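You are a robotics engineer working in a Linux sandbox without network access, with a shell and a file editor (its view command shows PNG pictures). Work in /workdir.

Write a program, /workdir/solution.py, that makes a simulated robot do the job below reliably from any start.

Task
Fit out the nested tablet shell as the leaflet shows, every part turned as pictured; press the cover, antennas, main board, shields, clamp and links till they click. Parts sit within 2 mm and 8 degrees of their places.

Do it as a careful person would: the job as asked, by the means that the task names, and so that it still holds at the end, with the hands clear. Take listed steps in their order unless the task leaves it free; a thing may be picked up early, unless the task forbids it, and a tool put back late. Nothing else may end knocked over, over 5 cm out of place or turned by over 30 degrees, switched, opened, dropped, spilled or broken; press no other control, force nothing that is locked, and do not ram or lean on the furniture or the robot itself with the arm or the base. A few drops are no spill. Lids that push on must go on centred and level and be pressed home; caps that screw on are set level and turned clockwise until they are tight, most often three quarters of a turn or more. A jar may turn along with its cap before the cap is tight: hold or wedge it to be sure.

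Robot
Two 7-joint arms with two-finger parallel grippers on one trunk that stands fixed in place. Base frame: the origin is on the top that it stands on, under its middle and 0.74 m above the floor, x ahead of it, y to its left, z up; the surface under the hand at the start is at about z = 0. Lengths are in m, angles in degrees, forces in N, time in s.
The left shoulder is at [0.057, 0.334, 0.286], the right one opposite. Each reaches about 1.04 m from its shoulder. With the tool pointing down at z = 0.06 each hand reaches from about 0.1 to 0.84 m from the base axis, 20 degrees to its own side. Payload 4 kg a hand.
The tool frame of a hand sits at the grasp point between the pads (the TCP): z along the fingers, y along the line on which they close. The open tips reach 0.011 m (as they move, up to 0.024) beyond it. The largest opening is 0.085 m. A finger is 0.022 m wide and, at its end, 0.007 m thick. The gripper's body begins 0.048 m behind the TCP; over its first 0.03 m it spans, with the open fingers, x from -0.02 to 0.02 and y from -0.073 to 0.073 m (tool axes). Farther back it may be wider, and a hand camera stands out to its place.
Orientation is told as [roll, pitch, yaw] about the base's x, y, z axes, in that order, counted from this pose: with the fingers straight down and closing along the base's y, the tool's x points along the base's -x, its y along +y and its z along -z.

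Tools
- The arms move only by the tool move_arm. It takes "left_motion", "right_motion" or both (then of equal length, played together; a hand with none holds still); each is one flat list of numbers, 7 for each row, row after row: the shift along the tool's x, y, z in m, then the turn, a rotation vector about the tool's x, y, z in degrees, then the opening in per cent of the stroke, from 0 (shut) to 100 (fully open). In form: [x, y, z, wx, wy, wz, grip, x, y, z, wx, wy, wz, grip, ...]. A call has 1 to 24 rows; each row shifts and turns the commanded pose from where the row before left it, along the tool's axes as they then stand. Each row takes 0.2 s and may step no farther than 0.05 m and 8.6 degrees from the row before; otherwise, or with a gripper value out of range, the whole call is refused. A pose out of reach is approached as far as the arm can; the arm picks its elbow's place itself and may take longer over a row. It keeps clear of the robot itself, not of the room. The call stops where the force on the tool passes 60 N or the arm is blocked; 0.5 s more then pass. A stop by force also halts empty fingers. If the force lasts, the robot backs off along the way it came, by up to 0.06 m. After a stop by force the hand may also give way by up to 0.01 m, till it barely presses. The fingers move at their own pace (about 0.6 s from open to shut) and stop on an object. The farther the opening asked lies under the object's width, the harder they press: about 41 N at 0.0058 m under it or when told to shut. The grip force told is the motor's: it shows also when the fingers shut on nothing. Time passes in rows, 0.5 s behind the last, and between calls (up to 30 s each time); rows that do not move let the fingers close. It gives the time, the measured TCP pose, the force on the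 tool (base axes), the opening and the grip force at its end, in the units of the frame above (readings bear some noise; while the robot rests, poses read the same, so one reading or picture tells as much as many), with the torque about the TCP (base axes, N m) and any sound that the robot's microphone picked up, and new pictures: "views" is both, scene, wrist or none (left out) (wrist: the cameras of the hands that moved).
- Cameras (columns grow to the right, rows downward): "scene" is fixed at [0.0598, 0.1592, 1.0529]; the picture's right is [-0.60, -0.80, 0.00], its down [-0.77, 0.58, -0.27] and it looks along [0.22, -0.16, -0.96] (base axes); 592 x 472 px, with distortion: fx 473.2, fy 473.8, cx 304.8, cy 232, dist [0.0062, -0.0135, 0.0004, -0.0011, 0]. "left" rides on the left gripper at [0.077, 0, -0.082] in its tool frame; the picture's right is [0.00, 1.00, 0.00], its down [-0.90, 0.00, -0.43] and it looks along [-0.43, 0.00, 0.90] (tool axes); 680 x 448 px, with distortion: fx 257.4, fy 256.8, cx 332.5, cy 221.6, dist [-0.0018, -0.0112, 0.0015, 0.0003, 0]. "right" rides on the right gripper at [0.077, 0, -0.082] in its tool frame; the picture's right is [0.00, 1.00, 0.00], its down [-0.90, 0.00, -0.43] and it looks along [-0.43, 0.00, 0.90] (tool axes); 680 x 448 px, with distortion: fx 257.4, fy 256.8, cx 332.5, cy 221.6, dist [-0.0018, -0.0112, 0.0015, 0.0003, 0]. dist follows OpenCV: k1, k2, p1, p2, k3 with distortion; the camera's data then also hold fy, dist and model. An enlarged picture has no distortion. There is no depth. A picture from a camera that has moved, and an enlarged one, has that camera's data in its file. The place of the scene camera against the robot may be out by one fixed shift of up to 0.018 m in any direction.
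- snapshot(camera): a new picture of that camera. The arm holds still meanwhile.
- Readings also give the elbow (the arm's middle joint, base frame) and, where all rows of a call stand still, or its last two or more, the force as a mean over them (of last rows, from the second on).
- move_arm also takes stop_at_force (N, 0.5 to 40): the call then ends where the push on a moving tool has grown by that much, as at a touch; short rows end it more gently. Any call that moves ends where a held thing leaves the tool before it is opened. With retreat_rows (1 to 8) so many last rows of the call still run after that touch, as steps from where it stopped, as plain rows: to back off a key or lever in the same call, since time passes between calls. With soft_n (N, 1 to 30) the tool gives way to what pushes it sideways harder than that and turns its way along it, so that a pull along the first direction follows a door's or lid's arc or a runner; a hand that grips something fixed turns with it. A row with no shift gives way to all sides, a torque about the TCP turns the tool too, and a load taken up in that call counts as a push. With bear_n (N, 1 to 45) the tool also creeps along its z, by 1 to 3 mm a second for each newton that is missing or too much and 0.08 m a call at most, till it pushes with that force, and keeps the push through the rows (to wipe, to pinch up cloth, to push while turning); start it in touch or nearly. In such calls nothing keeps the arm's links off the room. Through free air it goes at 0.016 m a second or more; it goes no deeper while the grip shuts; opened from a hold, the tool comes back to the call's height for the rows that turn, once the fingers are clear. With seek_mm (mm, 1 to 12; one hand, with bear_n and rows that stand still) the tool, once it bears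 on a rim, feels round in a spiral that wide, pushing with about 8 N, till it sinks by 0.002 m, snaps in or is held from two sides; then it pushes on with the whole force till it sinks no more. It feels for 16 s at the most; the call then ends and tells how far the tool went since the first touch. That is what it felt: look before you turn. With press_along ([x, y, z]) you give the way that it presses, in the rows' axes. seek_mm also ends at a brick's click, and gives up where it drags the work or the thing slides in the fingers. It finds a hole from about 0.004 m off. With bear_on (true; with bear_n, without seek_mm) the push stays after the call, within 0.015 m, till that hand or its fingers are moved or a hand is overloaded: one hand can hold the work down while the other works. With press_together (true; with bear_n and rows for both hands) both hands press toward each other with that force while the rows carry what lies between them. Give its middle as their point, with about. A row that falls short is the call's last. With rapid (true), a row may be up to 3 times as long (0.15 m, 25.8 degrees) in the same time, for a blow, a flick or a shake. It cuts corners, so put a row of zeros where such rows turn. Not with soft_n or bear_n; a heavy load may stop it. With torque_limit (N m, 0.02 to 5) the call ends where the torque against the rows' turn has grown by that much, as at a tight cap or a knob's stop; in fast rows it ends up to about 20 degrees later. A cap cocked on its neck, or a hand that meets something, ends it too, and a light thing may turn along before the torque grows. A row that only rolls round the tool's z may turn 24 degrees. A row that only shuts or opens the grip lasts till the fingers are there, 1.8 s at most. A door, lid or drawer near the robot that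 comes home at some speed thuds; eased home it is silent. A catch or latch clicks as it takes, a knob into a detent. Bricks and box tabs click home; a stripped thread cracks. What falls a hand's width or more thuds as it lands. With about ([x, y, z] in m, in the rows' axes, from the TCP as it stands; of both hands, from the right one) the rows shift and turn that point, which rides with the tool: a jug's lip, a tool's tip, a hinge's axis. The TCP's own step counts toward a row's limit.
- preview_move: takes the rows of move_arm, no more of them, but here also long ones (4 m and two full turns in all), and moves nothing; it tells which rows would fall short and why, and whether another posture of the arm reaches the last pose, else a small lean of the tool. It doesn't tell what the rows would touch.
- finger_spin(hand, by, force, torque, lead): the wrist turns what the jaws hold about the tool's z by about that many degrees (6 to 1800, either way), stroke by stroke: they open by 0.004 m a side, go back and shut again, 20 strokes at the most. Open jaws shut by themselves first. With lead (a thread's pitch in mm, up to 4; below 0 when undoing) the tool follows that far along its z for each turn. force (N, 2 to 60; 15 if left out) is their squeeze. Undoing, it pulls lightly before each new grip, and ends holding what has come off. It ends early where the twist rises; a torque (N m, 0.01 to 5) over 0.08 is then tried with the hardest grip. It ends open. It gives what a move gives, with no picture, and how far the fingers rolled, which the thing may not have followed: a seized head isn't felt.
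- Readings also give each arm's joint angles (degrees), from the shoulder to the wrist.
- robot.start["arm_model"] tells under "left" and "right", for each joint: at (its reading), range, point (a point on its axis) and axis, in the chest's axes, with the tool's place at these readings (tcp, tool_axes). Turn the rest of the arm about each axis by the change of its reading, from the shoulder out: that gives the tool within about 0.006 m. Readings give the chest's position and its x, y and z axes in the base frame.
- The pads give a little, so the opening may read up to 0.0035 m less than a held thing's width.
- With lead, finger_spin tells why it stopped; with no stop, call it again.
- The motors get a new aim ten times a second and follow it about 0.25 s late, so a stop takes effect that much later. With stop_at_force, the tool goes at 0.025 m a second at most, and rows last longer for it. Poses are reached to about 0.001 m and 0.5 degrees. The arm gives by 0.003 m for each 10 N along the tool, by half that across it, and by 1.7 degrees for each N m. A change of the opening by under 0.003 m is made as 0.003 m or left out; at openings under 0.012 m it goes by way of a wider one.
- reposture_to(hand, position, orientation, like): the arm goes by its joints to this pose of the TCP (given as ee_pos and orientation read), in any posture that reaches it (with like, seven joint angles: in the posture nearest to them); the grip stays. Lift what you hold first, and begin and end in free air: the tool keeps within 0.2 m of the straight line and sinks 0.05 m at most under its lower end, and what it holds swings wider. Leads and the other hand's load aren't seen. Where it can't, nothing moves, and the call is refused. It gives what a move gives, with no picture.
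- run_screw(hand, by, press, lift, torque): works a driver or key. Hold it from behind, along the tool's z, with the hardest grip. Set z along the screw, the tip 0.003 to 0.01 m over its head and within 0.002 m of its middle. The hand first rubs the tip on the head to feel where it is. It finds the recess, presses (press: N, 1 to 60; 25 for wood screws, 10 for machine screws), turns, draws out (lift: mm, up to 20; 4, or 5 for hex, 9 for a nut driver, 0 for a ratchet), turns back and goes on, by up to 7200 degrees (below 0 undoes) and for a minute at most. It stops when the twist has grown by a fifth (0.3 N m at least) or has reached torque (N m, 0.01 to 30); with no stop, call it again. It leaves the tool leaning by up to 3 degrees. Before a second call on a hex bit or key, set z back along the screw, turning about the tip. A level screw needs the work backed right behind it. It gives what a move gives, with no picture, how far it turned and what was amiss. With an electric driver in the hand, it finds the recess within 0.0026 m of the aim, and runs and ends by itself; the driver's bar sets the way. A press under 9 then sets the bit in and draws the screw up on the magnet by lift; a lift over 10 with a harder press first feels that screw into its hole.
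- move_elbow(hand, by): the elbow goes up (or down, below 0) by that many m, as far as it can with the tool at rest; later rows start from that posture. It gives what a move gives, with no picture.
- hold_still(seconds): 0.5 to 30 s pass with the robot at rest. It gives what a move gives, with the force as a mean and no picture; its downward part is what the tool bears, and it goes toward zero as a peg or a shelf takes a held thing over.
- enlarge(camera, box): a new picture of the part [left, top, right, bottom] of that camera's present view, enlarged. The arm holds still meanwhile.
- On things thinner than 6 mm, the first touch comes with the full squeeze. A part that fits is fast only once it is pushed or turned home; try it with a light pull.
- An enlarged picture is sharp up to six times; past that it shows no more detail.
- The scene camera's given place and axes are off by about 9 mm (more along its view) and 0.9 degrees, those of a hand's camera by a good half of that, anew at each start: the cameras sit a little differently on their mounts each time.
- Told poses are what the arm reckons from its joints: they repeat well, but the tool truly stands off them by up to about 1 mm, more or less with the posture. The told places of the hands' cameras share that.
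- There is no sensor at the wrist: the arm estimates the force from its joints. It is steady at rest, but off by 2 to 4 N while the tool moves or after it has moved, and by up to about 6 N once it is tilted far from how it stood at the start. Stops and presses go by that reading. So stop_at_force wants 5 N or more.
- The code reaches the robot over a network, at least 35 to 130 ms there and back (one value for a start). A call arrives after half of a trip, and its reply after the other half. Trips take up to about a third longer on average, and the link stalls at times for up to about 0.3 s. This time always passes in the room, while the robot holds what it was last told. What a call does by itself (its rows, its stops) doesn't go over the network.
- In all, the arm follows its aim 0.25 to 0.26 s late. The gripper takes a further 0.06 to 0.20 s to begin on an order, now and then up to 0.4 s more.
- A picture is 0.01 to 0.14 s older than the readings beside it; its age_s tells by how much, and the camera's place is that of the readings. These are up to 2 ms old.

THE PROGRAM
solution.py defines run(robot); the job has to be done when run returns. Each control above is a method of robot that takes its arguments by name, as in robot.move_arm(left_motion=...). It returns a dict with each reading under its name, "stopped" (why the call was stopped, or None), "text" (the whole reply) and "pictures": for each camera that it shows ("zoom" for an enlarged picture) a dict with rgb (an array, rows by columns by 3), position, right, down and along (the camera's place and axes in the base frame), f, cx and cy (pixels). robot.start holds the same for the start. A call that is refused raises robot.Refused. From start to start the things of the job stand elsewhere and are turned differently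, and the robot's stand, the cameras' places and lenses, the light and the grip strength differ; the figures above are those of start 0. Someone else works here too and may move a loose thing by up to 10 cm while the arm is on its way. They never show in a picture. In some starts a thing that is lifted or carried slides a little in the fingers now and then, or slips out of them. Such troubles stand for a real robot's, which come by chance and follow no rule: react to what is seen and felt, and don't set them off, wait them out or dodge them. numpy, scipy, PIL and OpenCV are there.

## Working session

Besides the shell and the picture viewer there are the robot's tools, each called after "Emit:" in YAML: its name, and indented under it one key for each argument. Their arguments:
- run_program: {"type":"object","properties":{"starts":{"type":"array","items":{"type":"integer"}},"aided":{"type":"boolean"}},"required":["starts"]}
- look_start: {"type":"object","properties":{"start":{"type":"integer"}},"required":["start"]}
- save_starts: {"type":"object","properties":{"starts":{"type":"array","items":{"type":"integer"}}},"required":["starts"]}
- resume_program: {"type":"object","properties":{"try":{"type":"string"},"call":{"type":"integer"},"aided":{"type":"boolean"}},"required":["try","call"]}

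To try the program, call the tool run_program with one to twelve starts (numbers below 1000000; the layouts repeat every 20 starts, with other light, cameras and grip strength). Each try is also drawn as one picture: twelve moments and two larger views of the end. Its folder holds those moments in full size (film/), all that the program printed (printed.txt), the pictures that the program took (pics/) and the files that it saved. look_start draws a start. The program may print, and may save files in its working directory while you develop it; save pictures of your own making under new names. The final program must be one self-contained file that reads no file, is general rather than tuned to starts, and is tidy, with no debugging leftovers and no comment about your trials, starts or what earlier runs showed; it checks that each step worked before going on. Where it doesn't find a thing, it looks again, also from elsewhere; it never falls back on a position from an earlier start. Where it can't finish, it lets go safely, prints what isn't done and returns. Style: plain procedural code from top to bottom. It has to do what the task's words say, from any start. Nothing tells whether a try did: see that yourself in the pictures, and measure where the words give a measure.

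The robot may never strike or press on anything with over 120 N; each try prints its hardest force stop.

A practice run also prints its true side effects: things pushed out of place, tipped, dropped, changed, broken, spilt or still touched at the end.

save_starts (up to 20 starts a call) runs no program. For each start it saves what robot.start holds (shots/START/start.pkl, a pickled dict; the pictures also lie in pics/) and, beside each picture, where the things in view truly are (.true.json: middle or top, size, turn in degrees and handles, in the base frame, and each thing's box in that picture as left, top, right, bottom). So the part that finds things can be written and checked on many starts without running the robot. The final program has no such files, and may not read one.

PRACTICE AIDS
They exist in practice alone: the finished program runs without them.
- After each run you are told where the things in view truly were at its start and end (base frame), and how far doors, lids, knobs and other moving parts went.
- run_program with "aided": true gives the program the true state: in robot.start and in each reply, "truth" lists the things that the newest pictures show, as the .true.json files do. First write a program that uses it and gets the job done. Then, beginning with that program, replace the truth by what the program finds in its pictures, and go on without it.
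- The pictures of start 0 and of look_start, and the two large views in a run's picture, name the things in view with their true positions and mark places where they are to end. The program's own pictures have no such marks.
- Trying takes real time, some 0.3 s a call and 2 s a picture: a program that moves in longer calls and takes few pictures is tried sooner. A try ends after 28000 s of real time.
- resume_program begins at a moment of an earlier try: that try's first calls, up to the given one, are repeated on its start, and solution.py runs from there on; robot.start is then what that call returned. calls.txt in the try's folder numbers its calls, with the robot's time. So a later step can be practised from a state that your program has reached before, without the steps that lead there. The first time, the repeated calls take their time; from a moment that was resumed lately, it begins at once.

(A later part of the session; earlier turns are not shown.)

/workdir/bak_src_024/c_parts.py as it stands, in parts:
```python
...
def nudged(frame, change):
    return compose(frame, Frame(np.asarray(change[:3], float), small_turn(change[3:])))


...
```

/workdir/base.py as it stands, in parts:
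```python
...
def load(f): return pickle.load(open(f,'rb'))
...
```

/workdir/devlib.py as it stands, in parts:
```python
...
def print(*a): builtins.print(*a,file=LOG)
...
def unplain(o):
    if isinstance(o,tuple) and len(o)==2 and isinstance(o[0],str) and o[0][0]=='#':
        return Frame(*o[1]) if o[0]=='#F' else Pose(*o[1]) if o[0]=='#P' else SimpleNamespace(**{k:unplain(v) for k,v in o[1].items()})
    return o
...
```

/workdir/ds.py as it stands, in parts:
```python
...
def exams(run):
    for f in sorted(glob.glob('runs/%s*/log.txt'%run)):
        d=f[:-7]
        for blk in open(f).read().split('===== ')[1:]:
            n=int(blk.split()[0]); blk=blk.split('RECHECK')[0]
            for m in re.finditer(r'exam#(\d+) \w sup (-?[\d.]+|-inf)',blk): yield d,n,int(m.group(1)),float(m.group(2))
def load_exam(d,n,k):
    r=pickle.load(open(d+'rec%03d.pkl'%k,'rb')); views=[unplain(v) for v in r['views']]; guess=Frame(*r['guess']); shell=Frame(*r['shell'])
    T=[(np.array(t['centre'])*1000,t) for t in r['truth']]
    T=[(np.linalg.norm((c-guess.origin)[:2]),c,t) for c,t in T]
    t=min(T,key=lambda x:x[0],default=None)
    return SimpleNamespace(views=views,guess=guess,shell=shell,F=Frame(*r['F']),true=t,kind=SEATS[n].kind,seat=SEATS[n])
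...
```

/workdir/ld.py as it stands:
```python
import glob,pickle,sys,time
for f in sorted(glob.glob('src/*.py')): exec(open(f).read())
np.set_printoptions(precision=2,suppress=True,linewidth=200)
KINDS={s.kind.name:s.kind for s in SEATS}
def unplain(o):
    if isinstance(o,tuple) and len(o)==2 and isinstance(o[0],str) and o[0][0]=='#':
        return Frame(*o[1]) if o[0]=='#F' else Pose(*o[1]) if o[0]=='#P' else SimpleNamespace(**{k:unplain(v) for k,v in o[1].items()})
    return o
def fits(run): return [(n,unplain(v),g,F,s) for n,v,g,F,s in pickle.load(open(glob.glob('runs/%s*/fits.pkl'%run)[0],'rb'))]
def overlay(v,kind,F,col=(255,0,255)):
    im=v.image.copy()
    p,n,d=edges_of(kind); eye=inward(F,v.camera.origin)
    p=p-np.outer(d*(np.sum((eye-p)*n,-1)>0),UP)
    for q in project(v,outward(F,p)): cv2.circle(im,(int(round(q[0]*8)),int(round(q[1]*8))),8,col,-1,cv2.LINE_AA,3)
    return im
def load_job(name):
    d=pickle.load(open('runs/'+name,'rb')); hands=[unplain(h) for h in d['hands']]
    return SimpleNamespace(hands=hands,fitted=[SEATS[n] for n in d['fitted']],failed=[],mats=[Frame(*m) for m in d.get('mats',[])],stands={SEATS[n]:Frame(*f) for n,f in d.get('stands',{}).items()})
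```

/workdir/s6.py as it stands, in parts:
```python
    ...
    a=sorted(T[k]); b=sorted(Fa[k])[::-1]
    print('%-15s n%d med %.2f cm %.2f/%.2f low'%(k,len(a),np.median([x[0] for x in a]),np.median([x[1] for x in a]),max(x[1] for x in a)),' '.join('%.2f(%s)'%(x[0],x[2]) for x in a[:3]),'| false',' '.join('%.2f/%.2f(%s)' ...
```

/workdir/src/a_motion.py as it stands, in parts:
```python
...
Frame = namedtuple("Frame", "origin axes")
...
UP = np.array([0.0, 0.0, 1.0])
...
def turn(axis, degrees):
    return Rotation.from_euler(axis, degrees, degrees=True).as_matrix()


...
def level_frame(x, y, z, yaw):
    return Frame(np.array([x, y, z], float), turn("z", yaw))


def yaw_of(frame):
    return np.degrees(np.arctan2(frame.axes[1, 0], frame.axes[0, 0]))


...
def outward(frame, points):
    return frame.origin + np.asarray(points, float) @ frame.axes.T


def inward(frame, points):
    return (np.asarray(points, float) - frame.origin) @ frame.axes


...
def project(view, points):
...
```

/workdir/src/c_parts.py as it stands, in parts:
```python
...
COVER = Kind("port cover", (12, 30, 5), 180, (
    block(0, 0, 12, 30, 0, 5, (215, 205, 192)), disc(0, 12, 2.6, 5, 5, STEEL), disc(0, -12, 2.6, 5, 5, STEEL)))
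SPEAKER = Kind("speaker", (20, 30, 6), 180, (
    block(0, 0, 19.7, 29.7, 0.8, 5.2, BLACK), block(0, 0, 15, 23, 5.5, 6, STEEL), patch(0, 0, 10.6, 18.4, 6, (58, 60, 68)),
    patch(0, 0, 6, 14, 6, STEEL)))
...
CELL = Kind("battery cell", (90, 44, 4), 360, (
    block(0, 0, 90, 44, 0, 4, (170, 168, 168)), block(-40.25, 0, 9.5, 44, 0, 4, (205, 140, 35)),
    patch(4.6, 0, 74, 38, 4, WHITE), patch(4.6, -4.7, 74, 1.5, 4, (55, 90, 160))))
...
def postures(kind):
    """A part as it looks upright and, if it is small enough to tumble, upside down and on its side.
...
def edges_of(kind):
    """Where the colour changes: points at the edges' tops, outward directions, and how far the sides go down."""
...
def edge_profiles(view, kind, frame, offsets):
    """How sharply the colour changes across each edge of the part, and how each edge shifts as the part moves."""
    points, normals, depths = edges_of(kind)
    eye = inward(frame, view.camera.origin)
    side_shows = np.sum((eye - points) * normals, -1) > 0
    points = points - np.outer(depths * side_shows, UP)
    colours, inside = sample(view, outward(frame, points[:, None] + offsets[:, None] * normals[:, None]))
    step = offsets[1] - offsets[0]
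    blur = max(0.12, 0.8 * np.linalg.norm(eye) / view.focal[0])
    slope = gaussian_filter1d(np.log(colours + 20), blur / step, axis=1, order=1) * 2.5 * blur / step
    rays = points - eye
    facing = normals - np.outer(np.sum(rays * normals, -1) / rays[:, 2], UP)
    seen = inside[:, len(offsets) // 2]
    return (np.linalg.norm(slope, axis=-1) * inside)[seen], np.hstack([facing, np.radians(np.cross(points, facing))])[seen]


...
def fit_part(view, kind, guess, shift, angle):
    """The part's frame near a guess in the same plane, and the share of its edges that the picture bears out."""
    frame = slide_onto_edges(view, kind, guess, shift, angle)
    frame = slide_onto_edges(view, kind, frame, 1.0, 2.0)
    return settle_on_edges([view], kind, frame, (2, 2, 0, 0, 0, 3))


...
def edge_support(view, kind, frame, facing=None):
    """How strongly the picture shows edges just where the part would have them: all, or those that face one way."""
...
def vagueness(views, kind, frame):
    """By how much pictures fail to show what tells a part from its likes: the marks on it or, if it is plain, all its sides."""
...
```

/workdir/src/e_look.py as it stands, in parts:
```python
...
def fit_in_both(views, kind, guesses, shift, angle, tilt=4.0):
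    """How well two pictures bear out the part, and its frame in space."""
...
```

View /workdir/v/t.png

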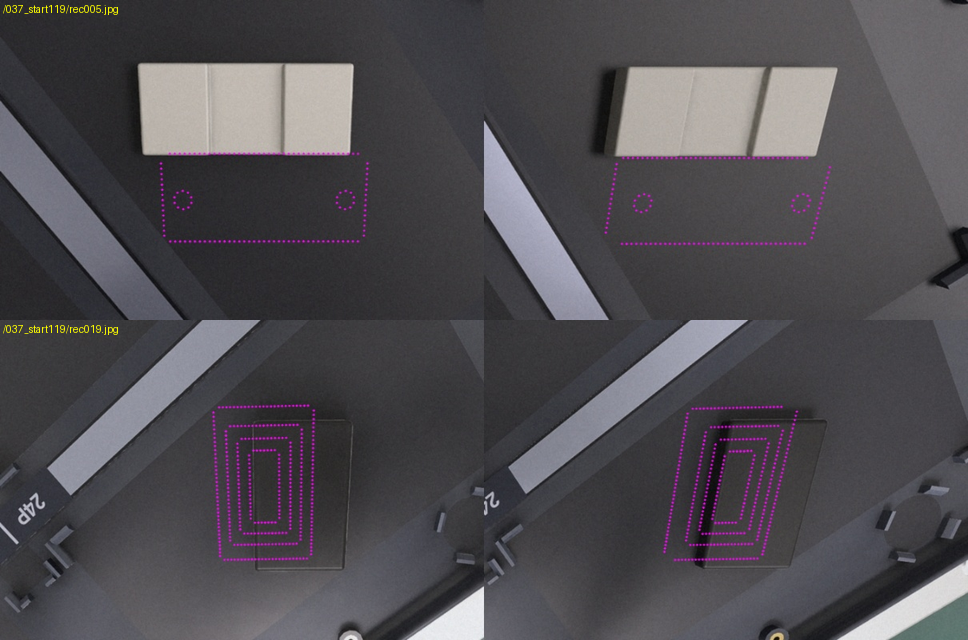

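```bash
cd /workdir && cat > s28.py <<'EOF'
from ds import *
def show(d,n,k,F=None,shape=None):
    e=load_exam(d,n,k); F=F or e.F; shape=shape or e.kind
    for v in e.views:
        im=v.image.astype(np.float32); res=im-cv2.GaussianBlur(im,(0,0),2.0); g=im.mean(-1)
        s,_=edge_profiles(v,shape,F,np.linspace(-2,2,41))
        print(d[-8:],k,v.image.shape,'px %.3f'%(np.linalg.norm(F.origin-v.camera.origin)/v.focal[0]),'grain by level',[round(float(np.median(np.abs(res[(g>a)&(g<b)]))),2) for a,b in ((20,60),(60,110),(110,170),(170,240)) if ((g>a)&(g<b)).sum()>500],'strength pct',np.percentile(s,[25,50,75,95]).round(3),'centre',np.median(s[:,18:23].max(1)).round(3))
show('runs/037_start119/',1,5)
e=load_exam('runs/037_start119/',2,19); sh=postures(SPEAKER)[1]; c=e.true[1]
s,F=fit_in_both(e.views,sh,[level_frame(c[0],c[1],13.5,yaw_of(e.F))]*2,3,6); print(s,F.origin-c); show('runs/037_start119/',2,19,F,sh)
for d,n,k,s in list(exams('033'))[::47]: show(d,n,k)
EOF
python3 s28.py | cut -c1-170
```

```text
tart119/ 5 (449, 680, 3) px 0.114 grain by level [1.49, 1.43, 1.99, 1.61] strength pct [0.02 0.04 0.06 0.16] centre 0.08
tart119/ 5 (449, 680, 3) px 0.130 grain by level [2.31, 1.43, 2.34, 1.53] strength pct [0.02 0.03 0.04 0.12] centre 0.058
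0.93359375 [ 0.65 -0.25 -3.78]
tart119/ 19 (449, 680, 3) px 0.165 grain by level [1.56, 1.52, 1.7, 2.01] strength pct [0.03 0.05 0.11 0.4 ] centre 0.457
tart119/ 19 (449, 680, 3) px 0.189 grain by level [1.57, 1.52, 1.94, 2.02] strength pct [0.03 0.05 0.13 0.31] centre 0.284
start81/ 0 (449, 680, 3) px 0.140 grain by level [0.85, 0.73, 0.57, 4.0] strength pct [0.01 0.04 0.31 1.19] centre 1.188
start81/ 0 (449, 680, 3) px 0.154 grain by level [1.21, 0.72, 0.58, 0.71] strength pct [0.01 0.04 0.32 1.12] centre 1.114
start82/ 14 (449, 680, 3) px 0.159 grain by level [2.1, 2.19, 0.92, 0.87] strength pct [0.01 0.03 0.07 1.16] centre 1.511
start82/ 14 (449, 680, 3) px 0.177 grain by level [2.66, 1.24, 0.86, 0.87] strength pct [0.01 0.02 0.09 1.26] centre 1.691
start83/ 8 (449, 680, 3) px 0.145 grain by level [1.75, 1.12, 1.07] strength pct [0.02 0.03 0.08 0.97] centre 1.338
start83/ 8 (449, 680, 3) px 0.155 grain by level [2.02, 1.22, 1.07, 41.26] strength pct [0.02 0.04 0.09 1.  ] centre 1.329
start84/ 0 (449, 680, 3) px 0.146 grain by level [3.67, 0.57, 0.67, 0.52] strength pct [0.01 0.04 0.31 1.3 ] centre 1.342
start84/ 0 (449, 680, 3) px 0.163 grain by level [6.93, 0.51, 0.82, 0.57] strength pct [0.01 0.04 0.29 1.11] centre 1.132
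start85/ 15 (449, 680, 3) px 0.158 grain by level [1.11, 2.29, 1.48, 1.03] strength pct [0.02 0.04 0.17 0.89] centre 1.06
start85/ 15 (449, 680, 3) px 0.176 grain by level [1.63, 1.16, 1.59, 1.31] strength pct [0.01 0.04 0.21 1.05] centre 1.273
start86/ 31 (449, 680, 3) px 0.116 grain by level [1.5, 0.89, 0.88, 0.9] strength pct [0.01 0.03 0.09 1.32] centre 1.086
start86/ 31 (449, 680, 3) px 0.131 grain by level [4.07, 0.89, 0.96, 0.88] strength pct [0.01 0.03 0.14 1.09] centre 0.981
start88/ 37 (449, 680, 3) px 0.178 grain by level [1.55, 0.79, 1.7, 0.97] strength pct [0.01 0.07 0.35 0.91] centre 0.971
start88/ 37 (449, 680, 3) px 0.191 grain by level [2.83, 0.79, 3.84, 1.16] strength pct [0.01 0.07 0.28 0.88] centre 0.79
start90/ 43 (449, 680, 3) px 0.188 grain by level [0.57, 3.81, 0.72, 0.64] strength pct [0.02 0.08 0.34 0.65] centre 0.62
start90/ 43 (449, 680, 3) px 0.208 grain by level [0.58, 1.23, 0.71, 0.81] strength pct [0.02 0.1  0.39 0.66] centre 0.656
start91/ 60 (449, 680, 3) px 0.321 grain by level [3.16, 1.66, 1.13, 2.24] strength pct [0.01 0.05 0.25 0.92] centre 0.549
start91/ 60 (449, 680, 3) px 0.238 grain by level [4.25, 3.64, 1.17, 1.39] strength pct [0.01 0.03 0.15 0.72] centre 0.55
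start92/ 79 (449, 680, 3) px 0.307 grain by level [1.47, 1.86, 1.86, 1.88] strength pct [0.02 0.06 0.35 1.24] centre 1.269
start92/ 79 (449, 680, 3) px 0.339 grain by level [4.1, 1.31, 2.49, 2.0] strength pct [0.01 0.04 0.39 1.06] centre 0.639
start99/ 8 (449, 680, 3) px 0.214 grain by level [1.03, 0.85, 0.9, 2.09] strength pct [0.02 0.04 0.11 1.29] centre 1.589
start99/ 8 (449, 680, 3) px 0.242 grain by level [1.09, 0.93, 0.94, 0.86] strength pct [0.02 0.04 0.2  1.4 ] centre 1.717
```

```bash
cd /workdir && cat > s29.py <<'EOF'
# supports and vagueness of true / false fits
from ds import *
import collections
cv2.setNumThreads(1)
C=collections.defaultdict(list)
for run in ('033','034'):
  for d,n,k,s in exams(run):
    if s<0.7: continue
    e=load_exam(d,n,k); kind=e.kind
    if e.true and (e.true[2]['tilt']>50 and e.true[0]<14): continue
    s2,F=fit_in_both(e.views,kind,[e.F,e.F],2.0,3.0)
    cl=max(edge_support(v,kind._replace(marks=kind.marks[1:]),F) for v in e.views)
    C[kind.name].append((s2,s,cl,d[5:8]+d[-4:-1]+'#%d'%k,np.linalg.norm(F.origin-e.F.origin)))
for k,L in C.items():
    print('%-14s'%k,len(L),'sup',' '.join('%.2f(%.2f %s)'%(x[0],x[1],x[3]) for x in sorted(L)[:3]),'| clar',' '.join('%.2f(%s)'%(x[2],x[3]) for x in sorted(L,key=lambda x:x[2])[:3]))
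e=load_exam('runs/037_start119/',1,5); s,F=fit_in_both(e.views,COVER,[e.F,e.F],0.3,1); print('bare floor',s,vagueness(e.views,COVER,e.F))
H=collections.defaultdict(list)
for f in glob.glob('runs/03[34]*/rec*.pkl'):
    r=pickle.load(open(f,'rb'))
    if r['tag']=='exam': continue
    v=unplain(r['views'][0]); kind=KINDS[r['kind']]; F=Frame(*r['F'])
    if r['tag']=='conf': H['conf',kind.name].append(fit_part(v,kind,F,2.5,2.0)[1])
    else:
        al=turn('z',r['grip'][0])[:,0]; H['hold',kind.name].append(max(edge_support(v,kind,nudged(F,[*al*x,0,0,0])) for x in np.arange(-5,5.1,0.25)))
for t in ('conf','hold'): print(t,' '.join('%s %s'%(k[1][:6],np.sort(v)[:2].round(2)) for k,v in H.items() if k[0]==t))
EOF
python3 - <<'EOF'
def sub(f,a,b):
    s=open(f).read(); assert s.count(a)==1,(f,a,s.count(a)); open(f,'w').write(s.replace(a,b))
sub('/workdir/src/c_parts.py','''    """How sharply the colour changes across each edge of the part, and how each edge shifts as the part moves."""''','''    """How sharply, beyond the grain, the colour changes across each edge of the part, and how each edge shifts as it moves."""''')
sub('/workdir/src/c_parts.py','''    seen = inside[:, len(offsets) // 2]
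    return (np.linalg.norm(slope, axis=-1) * inside)[seen], np.hstack([facing, np.radians(np.cross(points, facing))])[seen]
''','''    strength, seen = np.linalg.norm(slope, axis=-1) * inside, inside[:, len(offsets) // 2]
    grain = min(2 * np.percentile(strength, 25), 0.07)
    return np.maximum(strength - grain, 0)[seen], np.hstack([facing, np.radians(np.cross(points, facing))])[seen]
''')
EOF
time python3 s29.py
```

```text
charging board 42 sup 0.83(0.86 034108#3) 0.84(0.86 034103#5) 0.84(0.87 033t88#3) | clar 0.87(034112#0) 0.89(033t86#0) 0.89(033t81#0)
port cover     47 sup 0.68(0.75 034119#11) 0.69(0.75 034119#12) 0.69(0.75 034119#13) | clar 0.21(034119#13) 0.23(034119#11) 0.26(034119#12)
speaker        109 sup 0.50(0.88 034103#24) 0.50(0.76 033t83#20) 0.92(0.94 033t88#19) | clar 0.32(034103#24) 0.35(033t83#20) 0.77(034119#19)
motor          41 sup 0.85(0.89 033t83#32) 0.90(0.92 034108#26) 0.91(0.94 033t91#16) | clar 0.73(033t86#16) 0.78(034110#30) 0.81(033t86#19)
headphone jack 45 sup 0.89(0.91 034103#36) 0.91(0.91 033t88#30) 0.92(0.92 034108#27) | clar 0.74(033t86#26) 0.76(033t85#20) 0.81(034119#35)
volume keys    42 sup 0.81(0.83 033t85#24) 0.84(0.81 034112#34) 0.86(0.86 033t81#24) | clar 0.60(034117#49) 0.63(034101#41) 0.67(033t88#34)
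front camera   39 sup 0.95(0.95 033t90#31) 0.95(0.97 033t81#32) 0.96(0.96 033t81#31) | clar 0.80(033t86#31) 0.86(033t86#34) 0.87(034101#50)
rear camera    52 sup 0.87(0.86 034104#53) 0.94(0.94 034104#60) 0.94(0.94 034104#58) | clar 0.76(033t99#37) 0.79(034112#42) 0.80(034104#53)
antenna        115 sup 0.85(0.86 034119#66) 0.86(0.86 034119#65) 0.88(0.88 034119#64) | clar 0.68(034103#73) 0.76(034117#77) 0.78(033t86#46)
main board     62 sup 0.77(0.80 034117#86) 0.81(0.81 034117#84) 0.81(0.81 034117#89) | clar 0.82(033t86#47) 0.84(033t92#59) 0.87(033t86#50)
large shield   48 sup 0.52(0.80 034103#80) 0.54(0.71 034101#99) 0.64(0.73 034101#105) | clar 0.25(034103#80) 0.36(034101#99) 0.38(034101#102)
small shield   54 sup 0.66(0.75 034104#110) 0.66(0.72 034104#109) 0.76(0.79 034101#114) | clar 0.42(034104#110) 0.54(034104#109) 0.66(034101#114)
ribbon clamp   48 sup 0.84(0.84 034119#83) 0.84(0.86 034119#84) 0.87(0.90 033t92#68) | clar 0.73(033t86#62) 0.75(033t86#59) 0.79(033t88#66)
battery cell   100 sup 0.72(0.75 033t86#63) 0.73(0.75 033t92#72) 0.73(0.76 033t88#74) | clar 0.60(034108#102) 0.60(034108#107) 0.63(033t88#73)
battery link   121 sup 0.86(0.87 034119#109) 0.89(0.91 034108#126) 0.90(0.90 033t99#75) | clar 0.66(034104#150) 0.66(034112#103) 0.71(034104#134)
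bare floor 0.4765625 0.1726709901092979
conf port c [0.59 0.6 ] headph [0.79 0.81] ribbon [0.7 0.7] large  [0.51 0.53] antenn [0.86 0.86] speake [0.31 0.47] front  [0.49 0.9 ] volume [0.41 0.6 ] motor [0.18 0.48] chargi [0.59 0.63] main b [0.75 0.77] batter [0.77 0.79] batter [0.72 0.73] rear c [0.84 0.84] small  [0.47 0.69]
hold main b [0.63 0.65] batter [0.45 0.51] ribbon [0.61 0.63] batter [0.49 0.56] port c [0.48 0.51] chargi [0.6 0.6] speake [0.28 0.38] motor [0.48 0.53] volume [0.5  0.56] antenn [0.56 0.68] headph [0.59 0.61] rear c [0.73 0.74] small  [0.68 0.69] large  [0.64 0.75] front  [0.72 0.75]
real	1m42.825s
user	1m37.595s
sys	0m2.094s
```

```bash
cd /workdir && cat > s30.py <<'EOF'
from ds import *
ims=[]
for d,k in (('runs/033_start86/',63),('runs/033_start92/',72),('runs/034_start108/',102)):
    e=load_exam(d,15,k); s,F=fit_in_both(e.views,CELL,[e.F,e.F],2.0,3.0); row=[]
    for v in e.views:
        off=np.linspace(-1.5,1.5,61); st,_=edge_profiles(v,CELL,F,off); im=v.image.copy()
        p,n,dd=edges_of(CELL); eye=inward(F,v.camera.origin); p=p-np.outer(dd*(np.sum((eye-p)*n,-1)>0),UP)
        pk=(st>=maximum_filter1d(st,3,axis=1))&(st>0.04); w=pk*st/(st+0.15)*np.exp(-0.5*(off/0.25)**2); ok=(w.max(1)>0)&(np.abs(off[w.argmax(1)])<0.26)
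        if len(ok)==len(p):
            for q,o in zip(project(v,outward(F,p)),ok): cv2.circle(im,(int(q[0]*8),int(q[1]*8)),12,(0,200,0) if o else (255,0,0),-1,cv2.LINE_AA,3)
        row.append(im[:448,:680] if im.shape[:2]>=(448,680) else cv2.resize(im,(680,448)))
    ims.append(np.hstack([cv2.resize(r,(680,448)) for r in row]))
cv2.imwrite('v/t.png',np.vstack(ims)[...,::-1])
EOF
python3 s30.py
```

```text
(no output)
```

View /workdir/v/t.png

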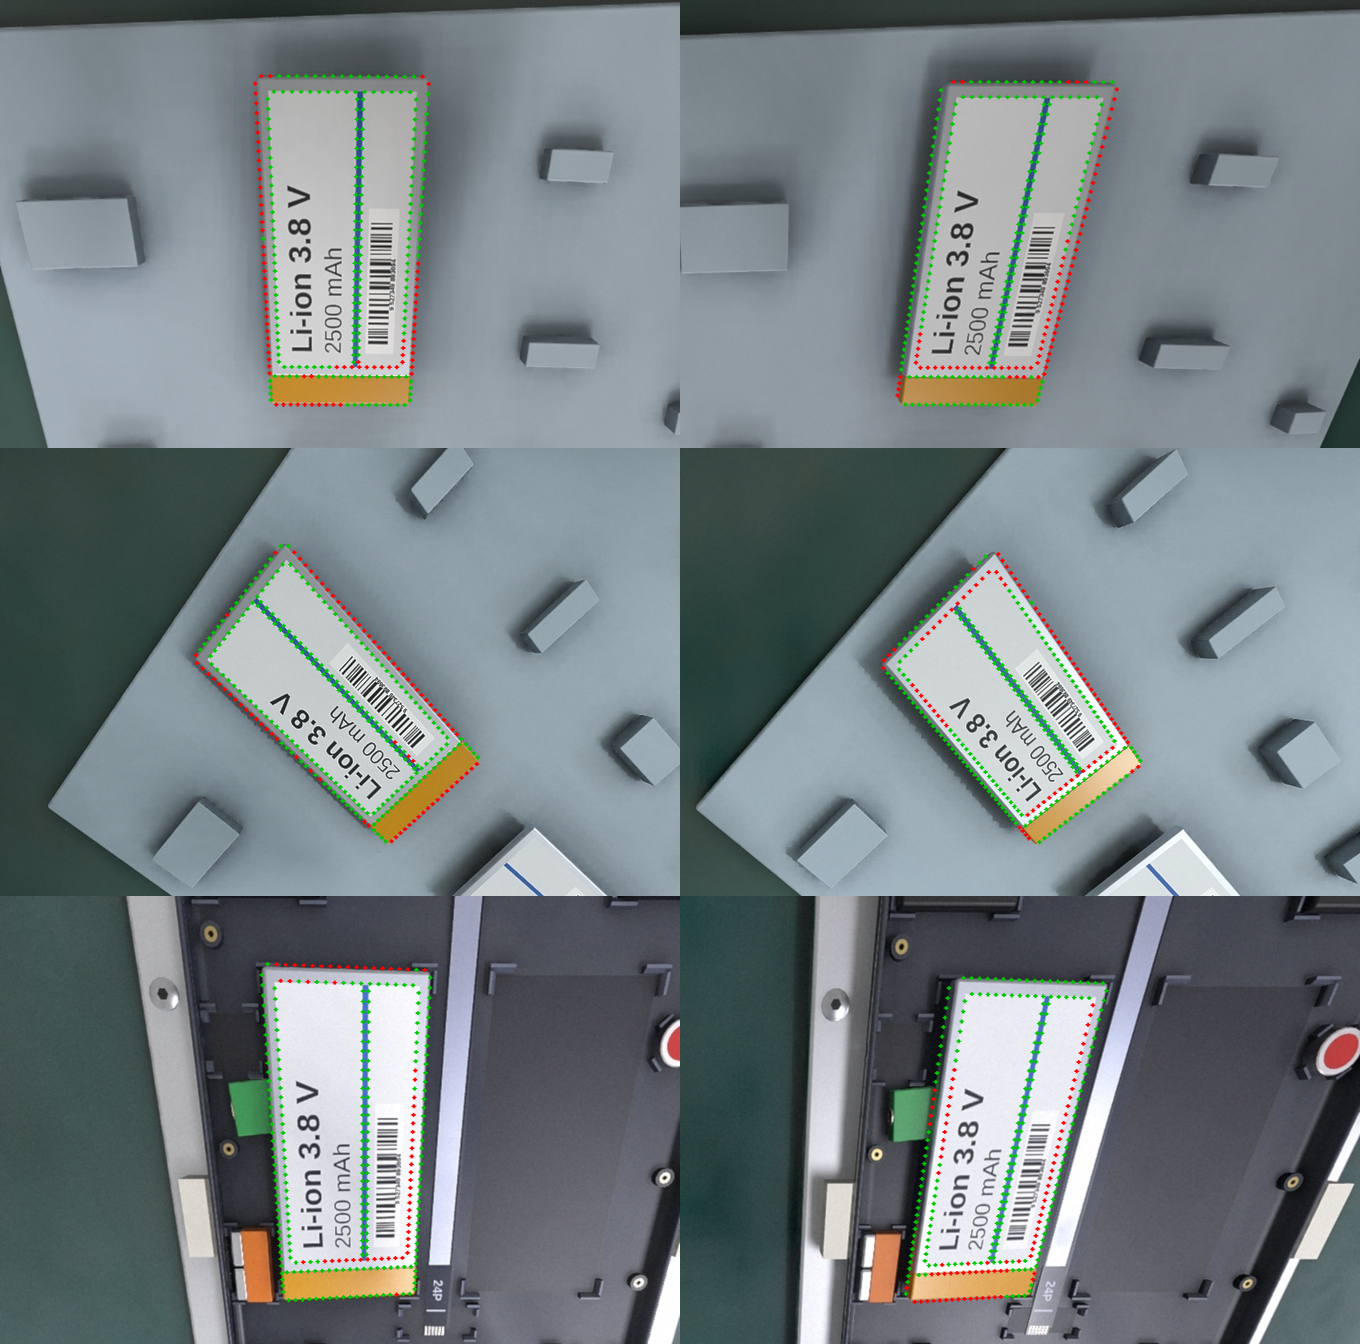

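```bash
cd /workdir && wc -l src/*.py && cat mk.sh
```

```text
  434 src/a_motion.py
  154 src/b_shell.py
  278 src/c_parts.py
  261 src/d_plan.py
  217 src/e_look.py
  179 src/f_handle.py
  172 src/g_run.py
 1695 total
#!/bin/bash
# mk.sh "python args for dev_run"
cat src/*.py devlib.py > solution.py
printf '\ndef run(robot):\n    dev_run(robot,%s)\n' "$1" >> solution.py
python3 -c "import ast;ast.parse(open('solution.py').read())"
```

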